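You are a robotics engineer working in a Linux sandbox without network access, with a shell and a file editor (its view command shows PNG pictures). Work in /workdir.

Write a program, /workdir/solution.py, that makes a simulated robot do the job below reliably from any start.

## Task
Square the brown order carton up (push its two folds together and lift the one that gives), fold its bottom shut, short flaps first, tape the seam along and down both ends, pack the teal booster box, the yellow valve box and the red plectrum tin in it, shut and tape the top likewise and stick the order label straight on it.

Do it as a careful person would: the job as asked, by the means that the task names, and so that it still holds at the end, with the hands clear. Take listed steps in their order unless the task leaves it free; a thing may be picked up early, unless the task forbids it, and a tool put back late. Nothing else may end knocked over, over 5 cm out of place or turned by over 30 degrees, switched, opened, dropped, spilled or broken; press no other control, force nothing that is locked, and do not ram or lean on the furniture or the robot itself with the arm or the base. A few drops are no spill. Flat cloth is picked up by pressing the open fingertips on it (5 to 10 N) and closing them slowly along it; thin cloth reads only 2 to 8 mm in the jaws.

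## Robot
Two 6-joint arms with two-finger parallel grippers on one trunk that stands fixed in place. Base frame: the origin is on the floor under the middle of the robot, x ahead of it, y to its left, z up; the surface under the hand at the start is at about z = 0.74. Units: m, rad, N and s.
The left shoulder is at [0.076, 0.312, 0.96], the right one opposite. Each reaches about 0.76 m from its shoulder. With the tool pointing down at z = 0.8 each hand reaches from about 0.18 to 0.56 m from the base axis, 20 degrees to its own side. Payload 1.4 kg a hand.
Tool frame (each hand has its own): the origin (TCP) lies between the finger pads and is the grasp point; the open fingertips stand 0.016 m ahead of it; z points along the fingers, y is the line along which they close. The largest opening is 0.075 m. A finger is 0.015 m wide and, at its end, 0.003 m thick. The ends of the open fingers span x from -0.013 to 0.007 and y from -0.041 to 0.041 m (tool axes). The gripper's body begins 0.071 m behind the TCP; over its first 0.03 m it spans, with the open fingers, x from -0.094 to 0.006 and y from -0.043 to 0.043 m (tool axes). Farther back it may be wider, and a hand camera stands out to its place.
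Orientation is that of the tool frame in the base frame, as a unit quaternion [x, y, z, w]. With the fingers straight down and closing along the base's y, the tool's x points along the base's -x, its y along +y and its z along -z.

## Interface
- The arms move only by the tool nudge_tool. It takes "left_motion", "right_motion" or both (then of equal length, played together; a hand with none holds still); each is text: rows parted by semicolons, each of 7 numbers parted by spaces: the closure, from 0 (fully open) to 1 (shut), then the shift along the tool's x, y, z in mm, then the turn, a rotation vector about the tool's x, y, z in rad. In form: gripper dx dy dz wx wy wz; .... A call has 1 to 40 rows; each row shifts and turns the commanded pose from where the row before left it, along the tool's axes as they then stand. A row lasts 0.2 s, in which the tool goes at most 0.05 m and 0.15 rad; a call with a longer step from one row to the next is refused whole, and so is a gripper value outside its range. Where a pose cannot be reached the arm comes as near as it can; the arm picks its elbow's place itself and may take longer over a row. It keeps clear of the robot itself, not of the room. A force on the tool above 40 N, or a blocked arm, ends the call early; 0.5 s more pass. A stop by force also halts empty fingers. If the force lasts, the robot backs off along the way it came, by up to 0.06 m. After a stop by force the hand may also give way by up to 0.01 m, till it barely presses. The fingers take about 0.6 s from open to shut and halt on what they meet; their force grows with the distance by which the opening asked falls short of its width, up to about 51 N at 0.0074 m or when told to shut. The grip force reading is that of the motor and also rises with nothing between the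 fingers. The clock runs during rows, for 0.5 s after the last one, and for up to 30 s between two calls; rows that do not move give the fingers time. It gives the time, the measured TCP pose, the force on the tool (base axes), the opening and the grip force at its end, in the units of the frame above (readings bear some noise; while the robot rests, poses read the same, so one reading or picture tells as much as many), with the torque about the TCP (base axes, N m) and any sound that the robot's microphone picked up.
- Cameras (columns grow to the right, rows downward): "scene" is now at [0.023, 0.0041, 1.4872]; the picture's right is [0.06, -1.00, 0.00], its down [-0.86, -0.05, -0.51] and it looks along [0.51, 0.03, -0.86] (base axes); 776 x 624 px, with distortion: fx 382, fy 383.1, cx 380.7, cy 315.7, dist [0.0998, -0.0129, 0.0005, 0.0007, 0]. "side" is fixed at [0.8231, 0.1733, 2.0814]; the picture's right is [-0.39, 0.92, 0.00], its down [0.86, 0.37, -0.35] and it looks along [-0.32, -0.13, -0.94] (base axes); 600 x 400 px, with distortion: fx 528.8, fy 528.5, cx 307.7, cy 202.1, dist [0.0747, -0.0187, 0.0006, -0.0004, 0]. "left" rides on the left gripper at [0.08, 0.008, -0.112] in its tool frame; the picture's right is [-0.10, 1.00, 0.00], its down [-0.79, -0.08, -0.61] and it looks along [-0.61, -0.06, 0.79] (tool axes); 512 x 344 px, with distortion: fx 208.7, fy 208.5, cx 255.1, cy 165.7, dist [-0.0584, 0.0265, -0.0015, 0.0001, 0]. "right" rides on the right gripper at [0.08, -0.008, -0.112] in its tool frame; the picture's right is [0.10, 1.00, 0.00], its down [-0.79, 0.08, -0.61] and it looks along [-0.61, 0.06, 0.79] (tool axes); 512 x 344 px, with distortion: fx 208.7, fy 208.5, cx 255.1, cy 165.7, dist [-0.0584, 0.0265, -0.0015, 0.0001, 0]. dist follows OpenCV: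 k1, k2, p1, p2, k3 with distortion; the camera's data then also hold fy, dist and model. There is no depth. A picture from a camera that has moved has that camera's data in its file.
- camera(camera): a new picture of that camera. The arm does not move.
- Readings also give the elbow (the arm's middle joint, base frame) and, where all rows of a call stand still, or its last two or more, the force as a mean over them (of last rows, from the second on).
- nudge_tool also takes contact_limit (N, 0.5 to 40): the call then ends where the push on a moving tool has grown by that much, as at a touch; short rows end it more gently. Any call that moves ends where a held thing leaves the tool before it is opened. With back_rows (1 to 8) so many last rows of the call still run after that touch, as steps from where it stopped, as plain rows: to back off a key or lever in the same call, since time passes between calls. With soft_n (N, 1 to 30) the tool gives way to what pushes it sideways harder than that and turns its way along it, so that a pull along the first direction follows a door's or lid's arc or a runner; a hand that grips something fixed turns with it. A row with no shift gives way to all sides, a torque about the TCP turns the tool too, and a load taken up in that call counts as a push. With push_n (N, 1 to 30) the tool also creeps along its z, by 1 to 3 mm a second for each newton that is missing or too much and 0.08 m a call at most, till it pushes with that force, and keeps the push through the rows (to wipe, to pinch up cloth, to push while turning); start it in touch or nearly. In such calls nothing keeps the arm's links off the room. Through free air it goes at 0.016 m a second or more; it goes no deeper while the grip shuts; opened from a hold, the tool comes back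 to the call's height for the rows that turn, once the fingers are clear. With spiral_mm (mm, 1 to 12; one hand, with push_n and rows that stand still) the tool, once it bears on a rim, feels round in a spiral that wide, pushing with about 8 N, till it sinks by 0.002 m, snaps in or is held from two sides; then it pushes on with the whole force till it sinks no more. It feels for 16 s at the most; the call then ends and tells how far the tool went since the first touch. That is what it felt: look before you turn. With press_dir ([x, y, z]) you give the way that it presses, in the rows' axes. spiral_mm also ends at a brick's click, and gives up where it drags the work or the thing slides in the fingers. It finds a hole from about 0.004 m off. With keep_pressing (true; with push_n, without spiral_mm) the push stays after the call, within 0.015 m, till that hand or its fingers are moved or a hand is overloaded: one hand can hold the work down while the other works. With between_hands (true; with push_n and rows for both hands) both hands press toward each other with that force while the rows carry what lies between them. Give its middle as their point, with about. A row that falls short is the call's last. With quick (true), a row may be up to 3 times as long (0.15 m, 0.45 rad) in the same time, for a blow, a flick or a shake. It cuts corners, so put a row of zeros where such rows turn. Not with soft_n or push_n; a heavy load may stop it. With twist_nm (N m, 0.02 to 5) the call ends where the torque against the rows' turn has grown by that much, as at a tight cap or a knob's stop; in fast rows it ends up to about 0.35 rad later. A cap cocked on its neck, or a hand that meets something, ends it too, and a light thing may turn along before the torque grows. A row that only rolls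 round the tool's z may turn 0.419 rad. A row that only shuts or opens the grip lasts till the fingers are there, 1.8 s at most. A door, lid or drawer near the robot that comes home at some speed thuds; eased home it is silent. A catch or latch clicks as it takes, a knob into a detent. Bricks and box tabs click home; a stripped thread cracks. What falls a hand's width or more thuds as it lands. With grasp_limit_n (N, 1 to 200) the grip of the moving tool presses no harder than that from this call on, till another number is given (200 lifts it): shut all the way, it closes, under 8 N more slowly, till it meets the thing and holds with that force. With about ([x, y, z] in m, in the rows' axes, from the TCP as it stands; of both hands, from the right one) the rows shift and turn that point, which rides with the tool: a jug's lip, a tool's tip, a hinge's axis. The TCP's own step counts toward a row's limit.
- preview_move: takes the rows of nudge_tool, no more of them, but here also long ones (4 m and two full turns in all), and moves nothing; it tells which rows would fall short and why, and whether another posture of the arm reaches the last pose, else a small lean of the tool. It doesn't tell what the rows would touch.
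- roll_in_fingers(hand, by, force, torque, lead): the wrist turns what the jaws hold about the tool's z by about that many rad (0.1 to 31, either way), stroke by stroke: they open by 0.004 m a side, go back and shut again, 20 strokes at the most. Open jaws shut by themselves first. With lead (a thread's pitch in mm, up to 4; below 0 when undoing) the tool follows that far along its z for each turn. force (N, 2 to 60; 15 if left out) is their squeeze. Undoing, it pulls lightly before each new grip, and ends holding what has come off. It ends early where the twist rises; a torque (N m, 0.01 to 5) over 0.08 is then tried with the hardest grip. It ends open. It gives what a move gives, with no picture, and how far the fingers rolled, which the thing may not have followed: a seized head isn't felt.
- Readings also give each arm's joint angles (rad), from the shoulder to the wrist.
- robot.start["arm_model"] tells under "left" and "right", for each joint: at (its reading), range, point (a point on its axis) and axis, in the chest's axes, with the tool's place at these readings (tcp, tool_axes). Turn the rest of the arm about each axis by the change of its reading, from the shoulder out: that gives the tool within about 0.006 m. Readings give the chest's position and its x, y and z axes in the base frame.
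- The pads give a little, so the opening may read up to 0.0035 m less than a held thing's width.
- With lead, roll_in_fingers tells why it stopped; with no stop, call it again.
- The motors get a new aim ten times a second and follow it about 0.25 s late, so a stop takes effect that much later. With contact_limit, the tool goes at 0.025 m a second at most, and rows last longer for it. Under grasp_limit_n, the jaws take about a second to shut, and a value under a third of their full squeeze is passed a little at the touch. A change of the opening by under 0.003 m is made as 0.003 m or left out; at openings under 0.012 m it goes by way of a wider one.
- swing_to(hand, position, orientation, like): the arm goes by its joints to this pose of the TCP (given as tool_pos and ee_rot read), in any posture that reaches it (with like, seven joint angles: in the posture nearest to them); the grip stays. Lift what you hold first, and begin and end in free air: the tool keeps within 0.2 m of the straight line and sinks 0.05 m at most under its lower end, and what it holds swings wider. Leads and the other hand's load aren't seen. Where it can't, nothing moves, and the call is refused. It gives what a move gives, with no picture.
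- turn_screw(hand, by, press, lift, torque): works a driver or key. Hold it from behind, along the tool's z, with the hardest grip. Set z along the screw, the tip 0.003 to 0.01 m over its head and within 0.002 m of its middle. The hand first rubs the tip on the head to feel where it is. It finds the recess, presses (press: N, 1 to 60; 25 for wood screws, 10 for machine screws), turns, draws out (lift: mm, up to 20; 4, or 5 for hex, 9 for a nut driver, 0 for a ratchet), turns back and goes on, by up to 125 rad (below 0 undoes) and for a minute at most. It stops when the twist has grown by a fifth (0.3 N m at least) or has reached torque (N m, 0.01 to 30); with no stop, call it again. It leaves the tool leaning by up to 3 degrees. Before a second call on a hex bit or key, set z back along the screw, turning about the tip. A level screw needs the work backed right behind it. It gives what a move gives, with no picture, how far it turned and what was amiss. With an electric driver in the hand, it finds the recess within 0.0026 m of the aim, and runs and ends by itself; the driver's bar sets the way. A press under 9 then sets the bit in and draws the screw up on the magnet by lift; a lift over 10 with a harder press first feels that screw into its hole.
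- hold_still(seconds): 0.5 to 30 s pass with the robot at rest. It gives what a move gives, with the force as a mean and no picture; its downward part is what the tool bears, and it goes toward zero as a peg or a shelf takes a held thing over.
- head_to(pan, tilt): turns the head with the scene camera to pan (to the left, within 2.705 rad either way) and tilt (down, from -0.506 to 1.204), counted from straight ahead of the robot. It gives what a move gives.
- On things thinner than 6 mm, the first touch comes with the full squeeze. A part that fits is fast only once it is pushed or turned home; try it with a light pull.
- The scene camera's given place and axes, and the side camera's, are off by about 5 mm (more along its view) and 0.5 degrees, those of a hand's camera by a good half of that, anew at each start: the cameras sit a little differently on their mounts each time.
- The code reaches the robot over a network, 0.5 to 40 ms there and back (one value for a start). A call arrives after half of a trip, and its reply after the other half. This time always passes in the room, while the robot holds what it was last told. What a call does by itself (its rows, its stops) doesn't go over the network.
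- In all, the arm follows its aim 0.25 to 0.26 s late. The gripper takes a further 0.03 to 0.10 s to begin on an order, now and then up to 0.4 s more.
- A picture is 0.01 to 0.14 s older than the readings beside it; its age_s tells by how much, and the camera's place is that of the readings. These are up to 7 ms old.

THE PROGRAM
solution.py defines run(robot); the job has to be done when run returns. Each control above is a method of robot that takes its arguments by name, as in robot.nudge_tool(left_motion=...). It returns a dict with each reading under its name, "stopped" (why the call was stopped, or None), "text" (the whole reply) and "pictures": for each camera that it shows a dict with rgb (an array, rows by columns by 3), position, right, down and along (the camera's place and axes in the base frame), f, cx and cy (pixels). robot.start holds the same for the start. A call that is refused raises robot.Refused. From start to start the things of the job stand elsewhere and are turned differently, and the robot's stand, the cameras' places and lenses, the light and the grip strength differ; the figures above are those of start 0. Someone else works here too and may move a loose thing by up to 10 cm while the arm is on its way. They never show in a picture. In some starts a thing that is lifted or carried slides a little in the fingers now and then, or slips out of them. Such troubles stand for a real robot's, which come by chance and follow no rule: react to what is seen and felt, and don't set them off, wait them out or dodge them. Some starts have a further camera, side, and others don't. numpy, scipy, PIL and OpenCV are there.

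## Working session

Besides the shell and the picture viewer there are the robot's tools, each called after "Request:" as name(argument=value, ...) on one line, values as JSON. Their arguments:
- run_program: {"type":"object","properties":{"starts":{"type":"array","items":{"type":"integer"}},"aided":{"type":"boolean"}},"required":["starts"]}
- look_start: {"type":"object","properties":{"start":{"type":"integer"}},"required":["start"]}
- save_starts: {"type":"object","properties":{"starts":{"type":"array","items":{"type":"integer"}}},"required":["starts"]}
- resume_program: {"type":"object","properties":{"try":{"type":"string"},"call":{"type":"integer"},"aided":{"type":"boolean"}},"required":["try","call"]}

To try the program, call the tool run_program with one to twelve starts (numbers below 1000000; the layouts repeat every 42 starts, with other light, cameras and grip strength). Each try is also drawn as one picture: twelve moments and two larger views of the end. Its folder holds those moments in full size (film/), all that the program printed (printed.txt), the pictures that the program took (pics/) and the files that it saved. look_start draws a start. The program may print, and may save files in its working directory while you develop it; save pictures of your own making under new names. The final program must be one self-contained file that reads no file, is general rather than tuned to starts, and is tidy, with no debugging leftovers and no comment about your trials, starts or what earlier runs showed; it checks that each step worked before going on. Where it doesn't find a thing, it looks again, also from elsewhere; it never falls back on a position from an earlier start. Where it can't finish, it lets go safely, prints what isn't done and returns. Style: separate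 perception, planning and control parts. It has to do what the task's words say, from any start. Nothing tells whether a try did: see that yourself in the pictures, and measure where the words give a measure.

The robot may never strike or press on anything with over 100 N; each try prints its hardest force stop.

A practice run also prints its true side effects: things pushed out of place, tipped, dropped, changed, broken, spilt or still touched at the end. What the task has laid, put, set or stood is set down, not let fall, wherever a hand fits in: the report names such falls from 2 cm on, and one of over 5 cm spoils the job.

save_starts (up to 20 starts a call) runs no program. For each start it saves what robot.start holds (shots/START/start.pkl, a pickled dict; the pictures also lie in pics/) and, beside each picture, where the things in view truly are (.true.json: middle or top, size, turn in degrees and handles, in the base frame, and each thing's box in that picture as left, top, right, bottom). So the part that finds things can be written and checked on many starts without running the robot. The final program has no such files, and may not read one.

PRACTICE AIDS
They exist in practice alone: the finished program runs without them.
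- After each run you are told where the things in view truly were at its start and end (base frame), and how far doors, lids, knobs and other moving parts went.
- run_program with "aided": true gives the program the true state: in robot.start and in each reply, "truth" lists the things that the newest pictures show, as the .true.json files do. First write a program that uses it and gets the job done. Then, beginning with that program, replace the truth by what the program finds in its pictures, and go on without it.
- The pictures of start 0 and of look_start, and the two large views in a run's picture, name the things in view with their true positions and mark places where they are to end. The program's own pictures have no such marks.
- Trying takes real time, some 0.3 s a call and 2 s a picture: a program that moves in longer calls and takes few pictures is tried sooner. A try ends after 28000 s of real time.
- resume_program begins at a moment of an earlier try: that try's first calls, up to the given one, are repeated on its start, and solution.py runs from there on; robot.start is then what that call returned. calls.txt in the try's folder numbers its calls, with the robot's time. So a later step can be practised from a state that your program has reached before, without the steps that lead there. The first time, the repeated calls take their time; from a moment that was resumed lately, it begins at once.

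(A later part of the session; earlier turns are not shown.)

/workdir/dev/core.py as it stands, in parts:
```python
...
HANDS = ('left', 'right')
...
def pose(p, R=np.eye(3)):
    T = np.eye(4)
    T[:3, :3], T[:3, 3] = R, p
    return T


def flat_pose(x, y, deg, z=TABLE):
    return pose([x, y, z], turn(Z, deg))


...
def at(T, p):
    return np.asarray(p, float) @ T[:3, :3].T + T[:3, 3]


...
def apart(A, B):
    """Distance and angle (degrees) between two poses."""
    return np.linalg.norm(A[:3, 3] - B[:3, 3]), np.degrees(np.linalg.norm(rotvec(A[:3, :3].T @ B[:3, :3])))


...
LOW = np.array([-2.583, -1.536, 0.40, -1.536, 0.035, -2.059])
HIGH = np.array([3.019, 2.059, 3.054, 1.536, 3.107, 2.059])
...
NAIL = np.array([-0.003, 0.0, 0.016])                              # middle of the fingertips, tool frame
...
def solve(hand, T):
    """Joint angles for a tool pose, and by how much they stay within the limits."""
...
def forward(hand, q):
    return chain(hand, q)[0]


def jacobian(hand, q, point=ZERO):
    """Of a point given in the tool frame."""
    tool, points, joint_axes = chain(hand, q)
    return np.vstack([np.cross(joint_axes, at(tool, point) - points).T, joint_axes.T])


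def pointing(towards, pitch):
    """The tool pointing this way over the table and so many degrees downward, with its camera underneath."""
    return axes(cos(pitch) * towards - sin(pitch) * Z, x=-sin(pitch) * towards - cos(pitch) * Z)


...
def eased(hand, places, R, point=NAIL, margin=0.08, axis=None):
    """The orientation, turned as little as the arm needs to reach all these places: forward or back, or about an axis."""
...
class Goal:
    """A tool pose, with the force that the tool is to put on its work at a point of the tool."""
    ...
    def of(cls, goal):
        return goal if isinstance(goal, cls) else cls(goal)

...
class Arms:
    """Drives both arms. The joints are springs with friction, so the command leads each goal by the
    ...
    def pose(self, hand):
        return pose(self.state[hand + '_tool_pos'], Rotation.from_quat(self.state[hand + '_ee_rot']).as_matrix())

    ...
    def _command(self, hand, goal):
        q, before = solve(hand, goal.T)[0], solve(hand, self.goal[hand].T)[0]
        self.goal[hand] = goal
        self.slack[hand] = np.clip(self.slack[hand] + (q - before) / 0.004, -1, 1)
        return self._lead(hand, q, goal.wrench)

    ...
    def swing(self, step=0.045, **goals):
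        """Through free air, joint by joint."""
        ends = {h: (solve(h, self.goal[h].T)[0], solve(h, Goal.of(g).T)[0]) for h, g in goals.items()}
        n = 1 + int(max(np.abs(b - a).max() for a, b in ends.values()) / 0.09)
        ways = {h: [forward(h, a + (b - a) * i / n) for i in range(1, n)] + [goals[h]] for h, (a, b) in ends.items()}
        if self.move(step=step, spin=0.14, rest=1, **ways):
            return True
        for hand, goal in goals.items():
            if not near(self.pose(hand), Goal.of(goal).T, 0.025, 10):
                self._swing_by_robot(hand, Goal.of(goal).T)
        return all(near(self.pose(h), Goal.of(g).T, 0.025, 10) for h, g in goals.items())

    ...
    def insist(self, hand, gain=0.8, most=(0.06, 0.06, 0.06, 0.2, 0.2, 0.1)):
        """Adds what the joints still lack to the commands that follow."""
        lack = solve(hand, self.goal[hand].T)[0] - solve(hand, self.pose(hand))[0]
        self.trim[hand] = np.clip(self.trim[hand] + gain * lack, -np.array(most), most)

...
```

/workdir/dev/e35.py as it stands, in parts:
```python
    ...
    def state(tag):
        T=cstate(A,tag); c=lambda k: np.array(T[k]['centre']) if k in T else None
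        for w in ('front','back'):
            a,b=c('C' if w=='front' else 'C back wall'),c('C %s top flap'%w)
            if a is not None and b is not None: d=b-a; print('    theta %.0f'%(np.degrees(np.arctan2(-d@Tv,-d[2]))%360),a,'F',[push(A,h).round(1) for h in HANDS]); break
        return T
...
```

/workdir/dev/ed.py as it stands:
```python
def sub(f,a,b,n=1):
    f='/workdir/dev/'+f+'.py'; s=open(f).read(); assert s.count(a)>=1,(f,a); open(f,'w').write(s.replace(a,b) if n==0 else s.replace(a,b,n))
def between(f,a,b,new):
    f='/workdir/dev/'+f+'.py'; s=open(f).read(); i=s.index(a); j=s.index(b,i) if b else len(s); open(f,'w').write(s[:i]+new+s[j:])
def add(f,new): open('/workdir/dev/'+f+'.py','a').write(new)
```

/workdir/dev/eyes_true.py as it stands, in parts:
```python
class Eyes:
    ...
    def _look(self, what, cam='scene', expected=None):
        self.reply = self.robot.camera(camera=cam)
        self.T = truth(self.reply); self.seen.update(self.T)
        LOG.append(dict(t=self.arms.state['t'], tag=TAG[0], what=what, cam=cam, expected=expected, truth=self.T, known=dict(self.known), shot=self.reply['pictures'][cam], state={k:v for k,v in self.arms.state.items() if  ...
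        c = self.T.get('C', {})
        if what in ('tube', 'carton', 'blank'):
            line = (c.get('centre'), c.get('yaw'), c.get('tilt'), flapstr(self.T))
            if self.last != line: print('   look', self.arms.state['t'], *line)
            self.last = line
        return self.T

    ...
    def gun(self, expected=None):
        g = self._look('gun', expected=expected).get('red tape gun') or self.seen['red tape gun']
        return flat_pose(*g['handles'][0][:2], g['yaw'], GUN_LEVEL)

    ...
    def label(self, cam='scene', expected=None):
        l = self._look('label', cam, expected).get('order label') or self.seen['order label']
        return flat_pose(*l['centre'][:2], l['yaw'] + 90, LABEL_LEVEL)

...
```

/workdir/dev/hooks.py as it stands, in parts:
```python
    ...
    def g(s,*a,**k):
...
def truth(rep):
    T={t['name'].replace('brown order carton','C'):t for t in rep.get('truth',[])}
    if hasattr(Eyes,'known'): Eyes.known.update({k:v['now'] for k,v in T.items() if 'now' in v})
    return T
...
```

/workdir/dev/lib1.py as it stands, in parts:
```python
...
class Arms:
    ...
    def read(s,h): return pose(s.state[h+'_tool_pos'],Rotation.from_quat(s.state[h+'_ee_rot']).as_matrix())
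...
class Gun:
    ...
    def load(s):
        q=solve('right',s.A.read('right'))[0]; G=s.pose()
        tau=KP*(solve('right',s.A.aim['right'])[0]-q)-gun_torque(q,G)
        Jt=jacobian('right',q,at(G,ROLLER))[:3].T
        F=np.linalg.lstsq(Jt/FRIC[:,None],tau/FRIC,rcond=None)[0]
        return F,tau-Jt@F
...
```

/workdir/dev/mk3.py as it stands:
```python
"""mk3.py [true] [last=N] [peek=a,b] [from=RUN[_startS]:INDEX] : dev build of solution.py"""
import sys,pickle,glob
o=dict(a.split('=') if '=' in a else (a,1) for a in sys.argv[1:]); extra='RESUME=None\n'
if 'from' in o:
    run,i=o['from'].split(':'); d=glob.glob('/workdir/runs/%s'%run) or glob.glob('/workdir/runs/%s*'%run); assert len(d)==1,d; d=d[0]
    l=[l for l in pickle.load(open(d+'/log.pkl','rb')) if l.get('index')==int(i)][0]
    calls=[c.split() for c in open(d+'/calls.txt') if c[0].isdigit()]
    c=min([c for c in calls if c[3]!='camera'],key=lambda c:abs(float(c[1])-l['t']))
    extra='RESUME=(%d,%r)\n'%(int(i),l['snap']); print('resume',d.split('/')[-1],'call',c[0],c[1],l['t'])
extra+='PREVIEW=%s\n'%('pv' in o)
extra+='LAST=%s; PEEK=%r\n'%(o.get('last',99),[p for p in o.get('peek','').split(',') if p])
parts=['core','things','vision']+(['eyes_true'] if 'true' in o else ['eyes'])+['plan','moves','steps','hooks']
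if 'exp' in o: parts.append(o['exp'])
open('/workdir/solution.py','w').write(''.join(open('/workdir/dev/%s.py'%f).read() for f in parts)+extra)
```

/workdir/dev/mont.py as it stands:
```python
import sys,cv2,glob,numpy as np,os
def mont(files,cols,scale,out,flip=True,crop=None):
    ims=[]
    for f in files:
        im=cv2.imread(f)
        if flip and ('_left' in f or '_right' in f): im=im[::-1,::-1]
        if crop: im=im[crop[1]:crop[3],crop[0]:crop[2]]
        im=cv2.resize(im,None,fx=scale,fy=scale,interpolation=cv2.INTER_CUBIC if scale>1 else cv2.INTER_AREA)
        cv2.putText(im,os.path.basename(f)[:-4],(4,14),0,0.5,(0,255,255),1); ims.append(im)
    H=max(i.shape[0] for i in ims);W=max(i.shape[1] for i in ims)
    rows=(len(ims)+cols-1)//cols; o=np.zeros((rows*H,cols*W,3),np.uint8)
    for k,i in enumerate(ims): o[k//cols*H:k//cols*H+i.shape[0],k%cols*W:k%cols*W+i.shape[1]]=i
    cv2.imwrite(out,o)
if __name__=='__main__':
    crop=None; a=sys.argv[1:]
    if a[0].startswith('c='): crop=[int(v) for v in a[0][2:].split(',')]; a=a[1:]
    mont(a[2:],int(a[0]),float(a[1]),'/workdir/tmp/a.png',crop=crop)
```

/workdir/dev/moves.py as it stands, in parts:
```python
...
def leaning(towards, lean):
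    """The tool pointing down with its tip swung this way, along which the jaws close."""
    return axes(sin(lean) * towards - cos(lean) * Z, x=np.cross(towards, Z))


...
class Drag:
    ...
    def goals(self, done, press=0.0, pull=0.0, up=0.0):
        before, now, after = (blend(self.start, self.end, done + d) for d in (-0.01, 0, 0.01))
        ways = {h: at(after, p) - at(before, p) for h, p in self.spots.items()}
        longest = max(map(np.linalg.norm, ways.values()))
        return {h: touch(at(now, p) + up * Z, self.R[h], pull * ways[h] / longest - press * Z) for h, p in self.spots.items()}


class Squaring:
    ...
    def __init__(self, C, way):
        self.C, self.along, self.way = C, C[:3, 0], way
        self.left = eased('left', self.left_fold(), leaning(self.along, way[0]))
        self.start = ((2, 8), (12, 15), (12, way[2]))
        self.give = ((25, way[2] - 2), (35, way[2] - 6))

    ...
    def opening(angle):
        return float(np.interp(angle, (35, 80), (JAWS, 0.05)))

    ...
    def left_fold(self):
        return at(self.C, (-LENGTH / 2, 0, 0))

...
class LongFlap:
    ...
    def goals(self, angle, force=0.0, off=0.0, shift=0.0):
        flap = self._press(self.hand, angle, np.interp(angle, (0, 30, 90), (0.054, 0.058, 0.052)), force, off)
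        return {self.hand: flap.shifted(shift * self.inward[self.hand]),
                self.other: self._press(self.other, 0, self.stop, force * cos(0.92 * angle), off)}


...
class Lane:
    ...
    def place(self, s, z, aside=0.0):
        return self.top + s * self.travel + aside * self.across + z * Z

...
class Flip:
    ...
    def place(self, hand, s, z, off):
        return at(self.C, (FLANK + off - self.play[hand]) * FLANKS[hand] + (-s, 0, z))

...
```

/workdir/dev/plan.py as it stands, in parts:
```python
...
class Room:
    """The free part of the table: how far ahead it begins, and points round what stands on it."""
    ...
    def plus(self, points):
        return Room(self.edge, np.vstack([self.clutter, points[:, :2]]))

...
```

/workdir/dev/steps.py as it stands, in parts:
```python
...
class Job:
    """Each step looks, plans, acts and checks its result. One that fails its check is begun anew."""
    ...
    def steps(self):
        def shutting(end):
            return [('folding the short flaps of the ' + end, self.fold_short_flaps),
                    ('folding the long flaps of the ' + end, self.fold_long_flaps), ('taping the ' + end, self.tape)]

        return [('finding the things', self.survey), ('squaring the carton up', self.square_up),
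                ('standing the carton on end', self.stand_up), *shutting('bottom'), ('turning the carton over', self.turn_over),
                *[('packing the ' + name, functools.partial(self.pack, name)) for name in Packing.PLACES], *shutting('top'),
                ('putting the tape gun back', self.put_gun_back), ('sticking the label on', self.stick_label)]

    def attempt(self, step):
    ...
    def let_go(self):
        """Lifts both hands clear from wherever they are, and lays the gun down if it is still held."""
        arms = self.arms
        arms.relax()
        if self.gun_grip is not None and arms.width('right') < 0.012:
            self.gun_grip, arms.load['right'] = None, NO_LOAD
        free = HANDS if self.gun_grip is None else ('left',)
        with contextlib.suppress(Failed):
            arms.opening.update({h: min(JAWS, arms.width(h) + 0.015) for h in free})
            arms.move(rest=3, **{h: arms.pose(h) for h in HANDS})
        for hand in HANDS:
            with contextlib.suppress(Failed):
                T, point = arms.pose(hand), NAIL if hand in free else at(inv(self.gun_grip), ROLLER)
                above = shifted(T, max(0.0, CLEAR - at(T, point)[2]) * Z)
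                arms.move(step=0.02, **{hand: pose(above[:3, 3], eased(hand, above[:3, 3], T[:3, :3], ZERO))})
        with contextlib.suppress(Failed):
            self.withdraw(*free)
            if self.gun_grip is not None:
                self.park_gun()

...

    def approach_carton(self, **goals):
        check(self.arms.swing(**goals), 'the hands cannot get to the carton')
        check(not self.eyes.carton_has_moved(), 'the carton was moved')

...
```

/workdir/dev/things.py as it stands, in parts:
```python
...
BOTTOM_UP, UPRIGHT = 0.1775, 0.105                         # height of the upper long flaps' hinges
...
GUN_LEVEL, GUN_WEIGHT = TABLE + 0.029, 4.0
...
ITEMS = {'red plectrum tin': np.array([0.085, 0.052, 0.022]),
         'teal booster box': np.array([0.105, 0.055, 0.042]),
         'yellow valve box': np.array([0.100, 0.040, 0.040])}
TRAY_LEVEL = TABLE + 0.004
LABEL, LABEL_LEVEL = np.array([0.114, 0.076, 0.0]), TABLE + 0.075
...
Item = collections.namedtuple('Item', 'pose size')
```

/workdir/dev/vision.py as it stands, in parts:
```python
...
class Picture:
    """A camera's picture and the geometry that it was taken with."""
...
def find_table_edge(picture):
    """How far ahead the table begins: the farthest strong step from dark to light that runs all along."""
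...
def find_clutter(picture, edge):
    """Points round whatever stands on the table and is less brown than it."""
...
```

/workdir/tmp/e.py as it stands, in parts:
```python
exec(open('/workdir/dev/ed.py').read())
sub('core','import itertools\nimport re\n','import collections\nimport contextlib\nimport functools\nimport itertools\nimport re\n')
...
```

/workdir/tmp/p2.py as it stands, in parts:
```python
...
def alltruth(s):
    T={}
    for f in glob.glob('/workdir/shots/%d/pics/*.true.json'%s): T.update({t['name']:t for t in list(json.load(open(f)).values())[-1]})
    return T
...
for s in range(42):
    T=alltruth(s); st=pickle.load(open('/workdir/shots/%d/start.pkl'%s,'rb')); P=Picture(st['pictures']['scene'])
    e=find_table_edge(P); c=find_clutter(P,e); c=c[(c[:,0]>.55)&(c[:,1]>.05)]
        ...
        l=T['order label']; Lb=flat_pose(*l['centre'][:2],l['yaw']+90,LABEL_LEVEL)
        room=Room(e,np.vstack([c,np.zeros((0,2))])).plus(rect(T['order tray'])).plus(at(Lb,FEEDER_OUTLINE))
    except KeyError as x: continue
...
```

```bash
cd /workdir && cat > dev/dry.py <<'E'
"""dry.py STARTS : runs the control on an ideal robot with ideal eyes"""
import sys,json,glob,pickle,time
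exec(''.join(open('/workdir/dev/'+f+'.py').read() for f in ('core','things','vision','plan','moves','steps')))
np.set_printoptions(precision=3,suppress=True,linewidth=200)
TAG=['']
def say(*a):
    if a[0] in('RETRY','spot','plan','shift'): print('  ',*a)
def peek(*a): pass
gpeek=fpeek=ipeek=peek
def alltruth(s):
    T={}
    for f in glob.glob('/workdir/shots/%d/pics/*.true.json'%s): T.update({t['name']:t for t in list(json.load(open(f)).values())[-1]})
    for f in glob.glob('/workdir/runs/*_start%d/log.pkl'%s):
        if int(f.split('/')[-2][:3])<70: continue
        for l in pickle.load(open(f,'rb')):
            if 'truth' in l and l['tag'].startswith('0:'): T.update({k.replace('C','brown order carton') if k=='C' else k:v for k,v in l['truth'].items()})
    return T
class Robot:
    class Refused(Exception): pass
    def __init__(s,st): s.start=st; s.st=dict(st); s.st['stopped']=None; s.t=0
    def head_to(s,**k): pass
    def preview_move(s,**k): return dict(text='ok')
    def hold_still(s,seconds): s.st=dict(s.st,t=s.st['t']+seconds); return s.st
    def nudge_tool(s,**k):
        A=J.arms; st=dict(s.st); n=0
        for h in HANDS:
            if h+'_motion' in k:
                n=k[h+'_motion'].count(';')+1; assert n<=40
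                T=A.goal[h].T
                if h=='right' and TAG[0].startswith('squar') and abs(A.goal[h].wrench[:3]).max()>5: pass
                st[h+'_tool_pos']=T[:3,3]; st[h+'_ee_rot']=Rotation.from_matrix(T[:3,:3]).as_quat()
                w=A.opening[h]
                if w==0: w=.0025
                if w<.01 and h=='right' and ('tap' in TAG[0]): w=.022
                if w<.01 and h=='left' and J.eyes.held: w=J.eyes.held
                st[h+'_width']=w
        st['t']+=.2*n+.5; st['text']='heard: rip'; s.st=st; return st
_p=Arms._play
def _play(s,paths,**k):
    for h,p in paths.items():
        m=min(p,key=lambda g:solve(h,g.T)[1]); q,v=solve(h,m.T)
        if v<MARGIN:
            f=sys._getframe(1)
            while f.f_code.co_name in('move','both','swing','shift','strive','jaws','approach_carton','withdraw','roll'): f=f.f_back
            key=(TAG[0][:14],f.f_code.co_name,f.f_lineno,h)
            if key not in SEEN: SEEN.add(key); print('  ! reach',*key,round(v,2),q.round(2))
    return _p(s,paths,**k)
Arms._play=_play; MARGIN=0.02
def rect(t):
    C=flat_pose(*t['centre'][:2],t['yaw']); a,b=t['size'][0]/2,t['size'][1]/2
    return at(C,np.array([[x,y,0] for x in np.linspace(-a,a,12) for y in np.linspace(-b,b,12)]))
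class Eyes:
    held=0
    def __init__(s,r,a): s.first=True; s.n=0
    def calibrate(s): pass
    def room(s):
        P=Picture(ST['pictures']['scene']); e=find_table_edge(P); c=find_clutter(P,e); c=c[(c[:,0]>.55)&(c[:,1]>.05)]
        tray=T.get('order tray') or dict(T['yellow valve box'],size=[.25,.13],yaw=T['yellow valve box']['yaw']+90)
        return Room(e,np.vstack([c,np.zeros((0,2))])).plus(rect(tray))
    def blank(s): b=T['brown order carton']; return flat_pose(*b['centre'][:2],b['yaw'])
    def tube(s,e): return e,(92 if J.openings_tried else 2)
    def carton(s,e,level):
        s.held=0
        f=sys._getframe(2).f_code.co_name
        if f=='fold_short_flaps': s.ends=95; s.fl=dict(left=0,right=0); s.n=0
        if f=='fold_long_flaps':
            s.n+=1; s.fl=dict(left=53*(s.n>3),right=53*(s.n>1))
        if f=='turn_over' and level==UPRIGHT: e=e@pose(-.085*X)
        if f in('stand_up','turn_over'): s.ends=0; s.fl=dict(left=0,right=0)
        return e,dict(ends=dict(left=s.ends,right=s.ends),flanks=s.fl)
    def carton_has_moved(s): return False
    def carton_stands(s,e): return False
    def carton_is_upright(s,e): r=not s.first; s.first=False; return r
    def seam_is_taped(s,*a): return True
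    def gun(s,e=None): g=T['red tape gun']; return e if e is not None else flat_pose(*g['handles'][0][:2],g['yaw'],GUN_LEVEL)
    def gun_at_hand(s,e): return e
    held_gun=label_at_hand=gun_at_hand
    def label(s): l=T['order label']; return flat_pose(*l['centre'][:2],l['yaw']+90,LABEL_LEVEL)
    def item(s,n): t=T[n]; return Item(flat_pose(*t['centre'][:2],t['yaw'],t['centre'][2]),ITEMS[n])
    def item_at_hand(s,n,i): s.held=i.size[1]; return i
for s in map(int,sys.argv[1:]):
    T=alltruth(s); ST=pickle.load(open('/workdir/shots/%d/start.pkl'%s,'rb')); SEEN=set()
    miss=[k for k in ('red tape gun','order label','brown order carton',*ITEMS) if k not in T]
    if miss: print(s,'missing',miss); continue
    print('start',s); J=Job(Robot(ST)); t0=time.time()
    for name,step in J.steps():
        TAG[0]=name; J.attempt(step)
    print('  sim %.0f real %.0f'%(J.arms.state['t'],time.time()-t0))
E
python3 dev/dry.py 33 3 21 2 8 2>&1 | tail -70
```

```text
start 33
   spot [ 0.43 -0.02] -29.999999999999996 crosswise [ 0.4  -0.02] -95.0
   shift 0.02
   plan [ 0.4  -0.02] -29.999999999999996 -1 0 0.0
  ! reach sticking the l stick_label 1415 right -0.03 [1.29 0.85 1.13 1.56 2.57 0.46]
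  ! reach sticking the l stick_label 1416 right -0.01 [1.21 0.8  1.16 1.55 2.53 0.44]
  sim 816 real 14
start 3
   spot [0.4   0.025] -37.49999999999999 crosswise [0.37 0.02] -89.99999999999999
   shift 0.04
   plan [0.38 0.1 ] 9.999999999999998 -1 12 0.8578608160485606
  ! reach sticking the l drag 1024 right -0.0 [0.64 1.03 0.51 1.32 1.21 0.  ]
  ! reach sticking the l drag 1025 right 0.02 [0.6  0.98 0.57 1.31 1.22 0.  ]
  sim 792 real 20
start 21
   spot [0.395 0.05 ] -40.0 crosswise [0.38 0.05] -95.0
   shift 0.02
  ! reach folding the sh fold_short_flaps 1151 left -0.04 [ 0.03  0.3   1.32  1.57  0.87 -1.64]
  ! reach folding the sh fold_short_flaps 1158 left -0.04 [ 0.03  0.3   1.32  1.57  0.87 -1.64]
  ! reach folding the sh fold_short_flaps 1159 left -0.02 [-0.    0.26  1.35  1.55  0.91 -1.55]
   plan [0.36 0.12] 9.999999999999998 -1 12 0.7473603673209706
  sim 804 real 20
start 2
   spot [0.435 0.04 ] -29.999999999999996 crosswise [0.39 0.03] -95.0
   shift 0.02
  ! reach folding the sh fold_short_flaps 1151 left -0.0 [ 0.09  0.33  1.27  1.54  0.87 -1.57]
  ! reach folding the sh fold_short_flaps 1158 left -0.0 [ 0.09  0.33  1.27  1.54  0.87 -1.57]
  ! reach folding the sh fold_short_flaps 1159 left 0.02 [ 0.05  0.29  1.31  1.52  0.91 -1.48]
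   plan [0.44 0.06] -19.999999999999996 -1 0 0.0005676524936902368
  sim 788 real 13
start 8
   spot [ 0.43 -0.01] -29.999999999999996 crosswise [ 0.4  -0.02] -95.0
   shift 0.01
  ! reach squaring the c square_up 1083 left -0.1 [-0.25  0.87  0.77  1.63  1.12 -0.28]
  ! reach squaring the c square_up 1089 left -0.07 [-0.29  0.78  0.85  1.6   1.15 -0.26]
   plan [0.44 0.06] -9.999999999999998 -1 0 0.05109096060266091
  ! reach sticking the l drag 1024 right 0.01 [ 0.5   1.02  0.54  1.32  1.21 -0.03]
  sim 794 real 13
```

```bash
cd /workdir && cat > tmp/e.py <<'E'
exec(open('/workdir/dev/ed.py').read())
sub('core','''def pointing(towards, pitch):''','''def nearest_posture(hand, T):
    """The joint angles for a pose. Beyond their limits the tool tilts, so that the fingertips still get to their place."""
    q, margin = solve(hand, T)
    low, high = LOW + 0.04, HIGH - 0.04
    for _ in range(3 * (margin < 0.04)):
        q = np.clip(q, low, high)
        J = jacobian(hand, q, NAIL)[:3] * ((q > low) & (q < high))
        q = q + J.T @ np.linalg.solve(J @ J.T + 1e-4 * np.eye(3), at(T, NAIL) - at(forward(hand, q), NAIL))
    return np.clip(q, low, high)


def pointing(towards, pitch):''')
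sub('core',"q, before = solve(hand, goal.T)[0], solve(hand, self.goal[hand].T)[0]","q, before = nearest_posture(hand, goal.T), nearest_posture(hand, self.goal[hand].T)")
sub('core',"ends = {h: (solve(h, self.goal[h].T)[0], solve(h, Goal.of(g).T)[0]) for h, g in goals.items()}","ends = {h: (nearest_posture(h, self.goal[h].T), nearest_posture(h, Goal.of(g).T)) for h, g in goals.items()}")
sub('core',"lack = solve(hand, self.goal[hand].T)[0] - solve","lack = nearest_posture(hand, self.goal[hand].T) - solve")
sub('moves',"self.left = eased('left', self.left_fold(), leaning(self.along, way[0]))","self.left = eased('left', [self.left_fold() + up * Z for up in (0, 0.025)], leaning(self.along, way[0]))")
E
python3 tmp/e.py && python3 - <<'E'
exec(''.join(open('/workdir/dev/'+f+'.py').read() for f in ('core','things')))
np.set_printoptions(precision=3,suppress=True)
for h,q in (('left',[-0.25,0.87,0.77,1.73,1.12,-0.28]),('right',[0.64,1.03,0.3,1.32,1.21,0]),('left',[-0.011,1.287,0.244,1.936,0.444,-0.938])):
    T=forward(h,np.array(q)); q2=nearest_posture(h,T); print(q2,at(forward(h,q2),NAIL)-at(T,NAIL),apart(T,forward(h,q2)))
E
python3 dev/mk3.py true peek=tap
```

```text
[-0.247  0.683  1.051  1.496  1.131 -0.257] [-0. -0.  0.] (np.float64(0.00200618077718577), np.float64(7.5714470142560675))
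[0.638 0.961 0.44  1.239 1.204 0.001] [-0. -0.  0.] (np.float64(0.0001702753307098393), np.float64(0.6005529375048682))
[0.263 0.95  0.44  1.496 1.462 0.596] [ 0.032 -0.025  0.025] (np.float64(0.057767488826455514), np.float64(76.27086473420734))
```

Request:
run_program(starts=[33,3,21,41], aided=true)

```text
start 33: the program ran to its end; ended at 7 s after 8 calls; force stops 0; side effects: none; picture: runs/070_start33/film.png
truly, at the start (base frame, m): brown order carton middle [0.425, -0.006, 0.742], turned -67.0 degrees; teal booster box middle [0.346, 0.263, 0.765], turned -91.0 degrees; brown order carton inside top [0.384, -0.023, 0.818], turned -67.0 degrees; yellow valve box middle [0.429, 0.262, 0.764], turned -91.0 degrees; red plectrum tin middle [0.511, 0.261, 0.755], turned -91.0 degrees; order label middle [0.712, -0.219, 0.815], turned -103.0 degrees; cress seedling middle [0.25, -0.72, 0.913], turned 80.0 degrees; order tray middle [0.428, 0.262, 0.746], turned -91.0 degrees; brown order carton left bottom flap middle [0.334, -0.007, 0.748], turned to 0.0 degrees (shut 90.0, open 0.0); brown order carton left wall middle [0.412, 0.027, 0.748], turned to 2.0 degrees (shut 90.0, open 0.0); red tape gun middle [0.496, -0.372, 0.769], turned 0.0 degrees; brown order carton front bottom flap middle [0.344, -0.041, 0.742], turned to 0.0 degrees (shut 90.0, open 0.0); brown order carton left top flap middle [0.49, 0.06, 0.748], turned to 0.0 degrees (shut 90.0, open 0.0); brown order carton right bottom flap middle [0.42, -0.209, 0.744], turned to -0.0 degrees (shut 90.0, open 0.0); brown order carton back bottom flap middle [0.402, -0.179, 0.751], turned to 0.0 degrees (shut 90.0, open 0.0); brown order carton front top flap middle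 [0.507, 0.029, 0.742], turned to 0.0 degrees (shut 90.0, open 0.0)
truly, at the end (base frame, m): brown order carton middle [0.425, -0.006, 0.742], turned -67.0 degrees; teal booster box middle [0.346, 0.263, 0.765], turned -91.0 degrees; brown order carton inside top [0.384, -0.023, 0.818], turned -67.0 degrees; yellow valve box middle [0.429, 0.262, 0.764], turned -91.0 degrees; red plectrum tin middle [0.511, 0.261, 0.755], turned -91.0 degrees; order label middle [0.712, -0.219, 0.815], turned -103.0 degrees; cress seedling middle [0.25, -0.72, 0.913], turned 80.0 degrees; kitchen scale tare button middle [0.544, 0.545, 0.899], slid to -0.0 (shut 0.0, open 0.002); order tray middle [0.428, 0.262, 0.746], turned -91.0 degrees; red tape gun middle [0.496, -0.372, 0.769], turned 0.0 degrees; brown order carton back bottom flap middle [0.402, -0.179, 0.751], turned to 0.0 degrees (shut 90.0, open 0.0)
truly, parts that move: brown order carton left bottom flap turns from 90 (shut) to 0 (open) degrees: 0 at the start, 0 to 0 on the way, 0 at the end; brown order carton left wall turns from 90 (shut) to 0 (open) degrees: 2 at the start, 2 to 2 on the way, 2 at the end; brown order carton front bottom flap turns from 90 (shut) to 0 (open) degrees: 0 at the start, 0 to 0 on the way, 0 at the end; brown order carton left top flap turns from 90 (shut) to 0 (open) degrees: 0 at the start, 0 to 0 on the way, 0 at the end; brown order carton right bottom flap turns from 90 (shut) to 0 (open) degrees: -0 at the start, -0 to -0 on the way, -0 at the end; brown order carton back bottom flap turns from 90 (shut) to 0 (open) degrees: 0 at the start, 0 to 0 on the way, 0 at the end; brown order carton front top flap turns from 90 (shut) to 0 (open) degrees: 0 at the start, 0 to 0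 on the way, 0 at the end; kitchen scale tare button slides from 0 (shut) to 2 (open) mm: -0 at the start, -0 to -0 on the way, -0 at the end
0:finding the things 0.0 real 0
   look 4.6 [0.425, -0.006, 0.742] -67.0 0 
   spot [ 0.43 -0.02] -30.0 crosswise [ 0.4  -0.02] -95.0
1:squaring the carton up 4.6 real 17
Traceback (most recent call last):
  File "solution.py", line 1601, in run
    job.attempt(step)
    ~~~~~~~~~~~^^^^^^
  File "solution.py", line 1054, in attempt
    return step()
  File "solution.py", line 1163, in square_up
    self.carton, angle = self.eyes.tube(self.carton)
                         ~~~~~~~~~~~~~~^^^^^^^^^^^^^
  File "solution.py", line 524, in tube
    return flat_pose(*c['centre'][:2], c['yaw']), T['C left wall']['now'] if 'C left wall' in T else 180 - T['C back wall']['now']
                                                                                                           ~^^^^^^^^^^^^^^^
KeyError: 'C back wall'

start 3: the program ran to its end; ended at 8 s after 8 calls; force stops 0; side effects: none; picture: runs/070_start3/film.png
truly, at the start (base frame, m): brown order carton middle [0.385, 0.058, 0.742], turned -97.0 degrees; teal booster box middle [0.318, 0.26, 0.765], turned -21.0 degrees; brown order carton inside top [0.34, 0.063, 0.818], turned -97.0 degrees; yellow valve box middle [0.348, 0.337, 0.764], turned -21.0 degrees; red plectrum tin middle [0.378, 0.413, 0.755], turned -21.0 degrees; order label middle [0.618, -0.114, 0.815], turned -111.0 degrees; brown order carton back bottom flap middle [0.279, -0.081, 0.751], turned to 0.0 degrees (shut 90.0, open 0.0); brown order carton back wall middle [0.367, -0.091, 0.751], turned to 178.0 degrees (shut 90.0, open 0.0); brown order carton front bottom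 flap middle [0.296, 0.068, 0.742], turned to 0.0 degrees (shut 90.0, open 0.0); brown order carton left bottom flap middle [0.304, 0.102, 0.748], turned to 0.0 degrees (shut 90.0, open 0.0); brown order carton left wall middle [0.389, 0.093, 0.748], turned to 2.0 degrees (shut 90.0, open 0.0); order tray middle [0.348, 0.336, 0.746], turned -21.0 degrees; brown order carton back top flap middle [0.456, -0.101, 0.751], turned to 0.0 degrees (shut 90.0, open 0.0); brown order carton front top flap middle [0.473, 0.048, 0.742], turned to 0.0 degrees (shut 90.0, open 0.0); brown order carton left top flap middle [0.473, 0.083, 0.748], turned to 0.0 degrees (shut 90.0, open 0.0); red tape gun middle [0.446, -0.3, 0.769], turned 0.0 degrees
truly, at the end (base frame, m): brown order carton middle [0.385, 0.058, 0.742], turned -97.0 degrees; teal booster box middle [0.318, 0.26, 0.765], turned -21.0 degrees; brown order carton inside top [0.34, 0.063, 0.818], turned -97.0 degrees; yellow valve box middle [0.348, 0.337, 0.764], turned -21.0 degrees; red plectrum tin middle [0.378, 0.413, 0.755], turned -21.0 degrees; order label middle [0.618, -0.114, 0.815], turned -111.0 degrees; cress seedling middle [0.2, -0.62, 0.913], turned 80.0 degrees; order tray middle [0.348, 0.336, 0.746], turned -21.0 degrees; heated propagator warmth selector middle [0.4, -0.721, 0.894], turned to 0.0 degrees (shut 0.0, open 150.0); kitchen scale tare button middle [0.494, 0.645, 0.899], slid to -0.0 (shut 0.0, open 0.002); red tape gun middle [0.446, -0.3, 0.769], turned 0.0 degrees; heated propagator lamp switch middle [0.48, -0.714, 0.885], turned to -0.0 degrees (shut 0.0, open 48.0); brown order carton left bottom flap middle [0.304, 0.102, 0.748], turned to 0.0 degrees (shut 90.0, open 0.0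); heated propagator middle [0.32, -0.86, 1.069], turned 180.0 degrees
truly, parts that move: brown order carton back bottom flap turns from 90 (shut) to 0 (open) degrees: 0 at the start, 0 to 0 on the way, 0 at the end; brown order carton back wall turns from 90 (shut) to 0 (open) degrees: 178 at the start, 178 to 178 on the way, 178 at the end; brown order carton front bottom flap turns from 90 (shut) to 0 (open) degrees: 0 at the start, 0 to 0 on the way, 0 at the end; brown order carton left bottom flap turns from 90 (shut) to 0 (open) degrees: 0 at the start, 0 to 0 on the way, 0 at the end; brown order carton left wall turns from 90 (shut) to 0 (open) degrees: 2 at the start, 2 to 2 on the way, 2 at the end; brown order carton back top flap turns from 90 (shut) to 0 (open) degrees: 0 at the start, 0 to 0 on the way, 0 at the end; brown order carton front top flap turns from 90 (shut) to 0 (open) degrees: 0 at the start, 0 to 0 on the way, 0 at the end; brown order carton left top flap turns from 90 (shut) to 0 (open) degrees: 0 at the start, 0 to 0 on the way, 0 at the end
0:finding the things 0.0 real 0
   look 5.4 [0.385, 0.058, 0.742] -97.0 0 
   spot [0.405 0.035] -35.0 crosswise [0.38 0.04] -95.0
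1:squaring the carton up 5.4 real 18
Traceback (most recent call last):
  File "solution.py", line 1601, in run
    job.attempt(step)
    ~~~~~~~~~~~^^^^^^
  File "solution.py", line 1054, in attempt
    return step()
  File "solution.py", line 1163, in square_up
    self.carton, angle = self.eyes.tube(self.carton)
                         ~~~~~~~~~~~~~~^^^^^^^^^^^^^
  File "solution.py", line 524, in tube
    return flat_pose(*c['centre'][:2], c['yaw']), T['C left wall']['now'] if 'C left wall' in T else 180 - T['C back wall']['now']
                                                                                                           ~^^^^^^^^^^^^^^^
KeyError: 'C back wall'

start 21: the program ran to its end; ended at 7 s after 8 calls; force stops 0; side effects: none; picture: runs/070_start21/film.png
truly, at the start (base frame, m): brown order carton middle [0.385, 0.046, 0.742], turned -110.0 degrees; teal booster box middle [0.486, 0.321, 0.765], turned 95.0 degrees; brown order carton inside top [0.343, 0.061, 0.818], turned -110.0 degrees; yellow valve box middle [0.403, 0.314, 0.764], turned 95.0 degrees; red plectrum tin middle [0.321, 0.307, 0.755], turned 95.0 degrees; order label middle [0.603, -0.09, 0.815], turned -109.0 degrees; order tray middle [0.404, 0.314, 0.746], turned 95.0 degrees; cress seedling middle [0.2, -0.62, 0.913], turned 80.0 degrees; brown order carton left bottom flap middle [0.317, 0.108, 0.748], turned to 0.0 degrees (shut 90.0, open 0.0); red tape gun middle [0.446, -0.3, 0.769], turned 0.0 degrees; brown order carton front bottom flap middle [0.302, 0.076, 0.742], turned to 0.0 degrees (shut 90.0, open 0.0); brown order carton left wall middle [0.397, 0.079, 0.748], turned to 2.0 degrees (shut 90.0, open 0.0); brown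 order carton right top flap middle [0.403, -0.157, 0.744], turned to -0.0 degrees (shut 90.0, open 0.0); brown order carton left top flap middle [0.477, 0.05, 0.748], turned to 0.0 degrees (shut 90.0, open 0.0); brown order carton right wall middle [0.323, -0.128, 0.744], turned to 2.0 degrees (shut 90.0, open 0.0); heated propagator warmth selector middle [0.4, -0.721, 0.894], turned to 0.0 degrees (shut 0.0, open 150.0)
truly, at the end (base frame, m): brown order carton middle [0.385, 0.046, 0.742], turned -110.0 degrees; teal booster box middle [0.486, 0.321, 0.765], turned 95.0 degrees; brown order carton inside top [0.343, 0.061, 0.818], turned -110.0 degrees; yellow valve box middle [0.403, 0.314, 0.764], turned 95.0 degrees; red plectrum tin middle [0.321, 0.307, 0.755], turned 95.0 degrees; order label middle [0.603, -0.09, 0.815], turned -109.0 degrees; cress seedling middle [0.2, -0.62, 0.913], turned 80.0 degrees; heated propagator warmth selector middle [0.4, -0.721, 0.894], turned to 0.0 degrees (shut 0.0, open 150.0); order tray middle [0.404, 0.314, 0.746], turned 95.0 degrees; kitchen scale tare button middle [0.494, 0.645, 0.899], slid to -0.0 (shut 0.0, open 0.002); moisture meter middle [-0.131, -0.618, 0.873], turned 170.0 degrees; red tape gun middle [0.446, -0.3, 0.769], turned 0.0 degrees; heated propagator lamp switch middle [0.48, -0.714, 0.885], turned to -0.0 degrees (shut 0.0, open 48.0); brown order carton left bottom flap middle [0.317, 0.108, 0.748], turned to 0.0 degrees (shut 90.0, open 0.0); brown order carton right top flap middle [0.403, -0.157, 0.744], turned to -0.0 degrees (shut 90.0, open 0.0); heated propagator middle [0.32, -0.86, 1.069], turned 180.0 degrees
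truly, parts that move: brown order carton left bottom flap turns from 90 (shut) to 0 (open) degrees: 0 at the start, 0 to 0 on the way, 0 at the end; brown order carton front bottom flap turns from 90 (shut) to 0 (open) degrees: 0 at the start, 0 to 0 on the way, 0 at the end; brown order carton left wall turns from 90 (shut) to 0 (open) degrees: 2 at the start, 2 to 2 on the way, 2 at the end; brown order carton right top flap turns from 90 (shut) to 0 (open) degrees: -0 at the start, -0 to -0 on the way, -0 at the end; brown order carton left top flap turns from 90 (shut) to 0 (open) degrees: 0 at the start, 0 to 0 on the way, 0 at the end; brown order carton right wall turns from 90 (shut) to 0 (open) degrees: 2 at the start, 2 to 2 on the way, 2 at the end; heated propagator warmth selector turns from 0 (shut) to 150 (open) degrees: 0 at the start, 0 to 0 on the way, 0 at the end; kitchen scale tare button slides from 0 (shut) to 2 (open) mm: -0 at the start, -0 to -0 on the way, -0 at the end
0:finding the things 0.0 real 0
   look 4.0 [0.385, 0.046, 0.742] -110.0 0 
   spot [0.395 0.05 ] -40.0 crosswise [0.38 0.05] -95.0
1:squaring the carton up 4.0 real 15
Traceback (most recent call last):
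  File "solution.py", line 1601, in run
    job.attempt(step)
    ~~~~~~~~~~~^^^^^^
  File "solution.py", line 1054, in attempt
    return step()
  File "solution.py", line 1163, in square_up
    self.carton, angle = self.eyes.tube(self.carton)
                         ~~~~~~~~~~~~~~^^^^^^^^^^^^^
  File "solution.py", line 524, in tube
    return flat_pose(*c['centre'][:2], c['yaw']), T['C left wall']['now'] if 'C left wall' in T else 180 - T['C back wall']['now']
                                                                                                           ~^^^^^^^^^^^^^^^
KeyError: 'C back wall'

start 41: the program ran to its end; ended at 5 s after 4 calls; force stops 0; side effects: none; picture: runs/070_start41/film.png
truly, at the start (base frame, m): brown order carton middle [0.53, 0.091, 0.742], turned -96.0 degrees; teal booster box middle [0.47, 0.311, 0.765], turned -60.0 degrees; brown order carton inside top [0.485, 0.095, 0.818], turned -96.0 degrees; yellow valve box middle [0.542, 0.351, 0.764], turned -60.0 degrees; red plectrum tin middle [0.613, 0.392, 0.755], turned -60.0 degrees; order label middle [0.762, -0.123, 0.815], turned -105.0 degrees; brown order carton back bottom flap middle [0.425, -0.049, 0.751], turned to 0.0 degrees (shut 90.0, open 0.0); brown order carton right bottom flap middle [0.425, -0.084, 0.744], turned to -0.0 degrees (shut 90.0, open 0.0); brown order carton left bottom flap middle [0.449, 0.135, 0.748], turned to 0.0 degrees (shut 90.0, open 0.0); brown order carton front bottom flap middle [0.442, 0.1, 0.742], turned to 0.0 degrees (shut 90.0, open 0.0); brown order carton back wall middle [0.514, -0.058, 0.751], turned to 178.0 degrees (shut 90.0, open 0.0); order tray middle [0.541, 0.351, 0.746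], turned -61.0 degrees; brown order carton left wall middle [0.534, 0.126, 0.748], turned to 2.0 degrees (shut 90.0, open 0.0); brown order carton back top flap middle [0.602, -0.068, 0.751], turned to 0.0 degrees (shut 90.0, open 0.0); brown order carton left top flap middle [0.618, 0.116, 0.748], turned to 0.0 degrees (shut 90.0, open 0.0); brown order carton front top flap middle [0.618, 0.081, 0.742], turned to 0.0 degrees (shut 90.0, open 0.0)
truly, at the end (base frame, m): brown order carton middle [0.53, 0.091, 0.742], turned -96.0 degrees; teal booster box middle [0.47, 0.311, 0.765], turned -60.0 degrees; brown order carton inside top [0.485, 0.095, 0.818], turned -96.0 degrees; yellow valve box middle [0.542, 0.351, 0.764], turned -60.0 degrees; red plectrum tin middle [0.613, 0.392, 0.755], turned -60.0 degrees; order label middle [0.762, -0.123, 0.815], turned -105.0 degrees; cress seedling middle [0.35, -0.62, 0.913], turned 80.0 degrees; moisture meter middle [0.019, -0.618, 0.873], turned 170.0 degrees; order tray middle [0.541, 0.351, 0.746], turned -61.0 degrees; heated propagator warmth selector middle [0.55, -0.721, 0.894], turned to 0.0 degrees (shut 0.0, open 150.0)
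truly, parts that move: brown order carton back bottom flap turns from 90 (shut) to 0 (open) degrees: 0 at the start, 0 to 0 on the way, 0 at the end; brown order carton right bottom flap turns from 90 (shut) to 0 (open) degrees: -0 at the start, -0 to -0 on the way, -0 at the end; brown order carton left bottom flap turns from 90 (shut) to 0 (open) degrees: 0 at the start, 0 to 0 on the way, 0 at the end; brown order carton front bottom flap turns from 90 (shut) to 0 (open) degrees: 0 at the start, 0 to 0 on the way, 0 at the end; brown order carton back wall turns from 90 (shut) to 0 (open) degrees: 178 at the start, 178 to 178 on the way, 178 at the end; brown order carton left wall turns from 90 (shut) to 0 (open) degrees: 2 at the start, 2 to 2 on the way, 2 at the end; brown order carton back top flap turns from 90 (shut) to 0 (open) degrees: 0 at the start, 0 to 0 on the way, 0 at the end; brown order carton left top flap turns from 90 (shut) to 0 (open) degrees: 0 at the start, 0 to 0 on the way, 0 at the end
0:finding the things 0.0 real 0
Traceback (most recent call last):
  File "solution.py", line 1601, in run
    job.attempt(step)
    ~~~~~~~~~~~^^^^^^
  File "solution.py", line 1054, in attempt
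    return step()
  File "solution.py", line 1100, in survey
    self.gun_home = self.gun = self.eyes.gun()
                               ~~~~~~~~~~~~~^^
  File "solution.py", line 554, in gun
    g = self._look('gun', expected=expected).get('red tape gun') or self.seen['red tape gun']
                                                                    ~~~~~~~~~^^^^^^^^^^^^^^^^
KeyError: 'red tape gun'
```

```bash
cd /workdir && ls runs/070_start41/pics runs/070_start33/pics | head -30; python3 dev/mont.py 2 1 $(ls runs/070_start41/pics/*scene.png | tail -1) $(ls runs/070_start33/pics/*scene.png | tail -1) $(ls runs/070_start3/pics/*scene.png | tail -1) $(ls runs/070_start21/pics/*scene.png | tail -1)
```

```text
runs/070_start33/pics:
000_left.json
000_left.png
000_right.json
000_right.png
000_scene.json
000_scene.png
000_side.json
000_side.png
004_scene.json
004_scene.png
005_scene.json
005_scene.png
006_scene.json
006_scene.png
007_scene.json
007_scene.png
008_scene.json
008_scene.png

runs/070_start41/pics:
000_left.json
000_left.png
000_right.json
000_right.png
000_scene.json
000_scene.png
000_side.json
000_side.png
005_scene.json
```

View /workdir/tmp/a.png

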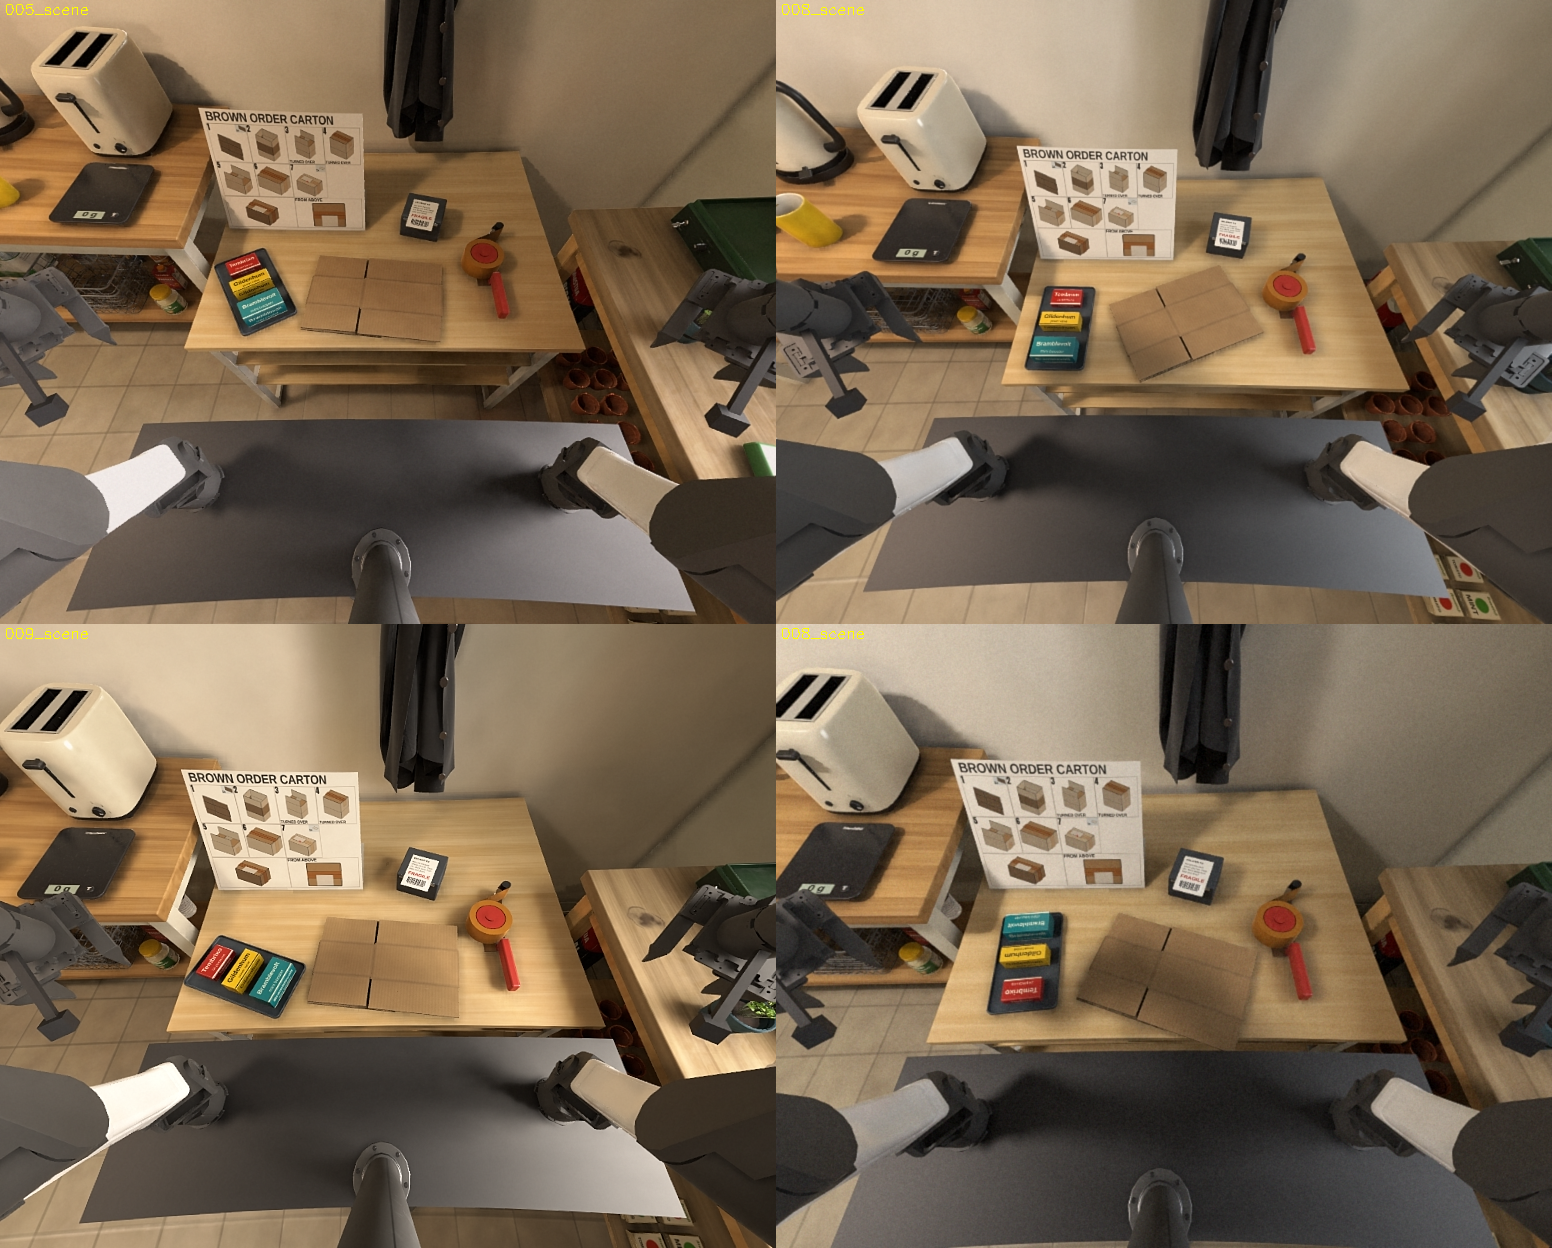

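```bash
cd /workdir && python3 - <<'E'
import pickle,cv2,numpy as np
ims=[]
for d in ('066_start21',):
    L=pickle.load(open('runs/%s/log.pkl'%d,'rb')); last=-1
    for l in L:
        if 'shot' in l and l['t']!=last and l['shot']['rgb'].shape[0]>600:
            last=l['t']; im=l['shot']['rgb'][200:440,270:510,::-1]; im=cv2.resize(im,None,fx=1.6,fy=1.6,interpolation=cv2.INTER_CUBIC)
            cv2.putText(im,'%s %.0f'%(l['tag'],l['t']),(4,14),0,.5,(0,255,255),1); ims.append(im)
print(len(ims))
ims=[ims[i] for i in (1,2,3,4,6,7,8,9,10,14,17,21)]
cv2.imwrite('tmp/a.png',np.vstack([np.hstack(ims[i:i+4]) for i in range(0,12,4)]))
E
```

```text
24
```

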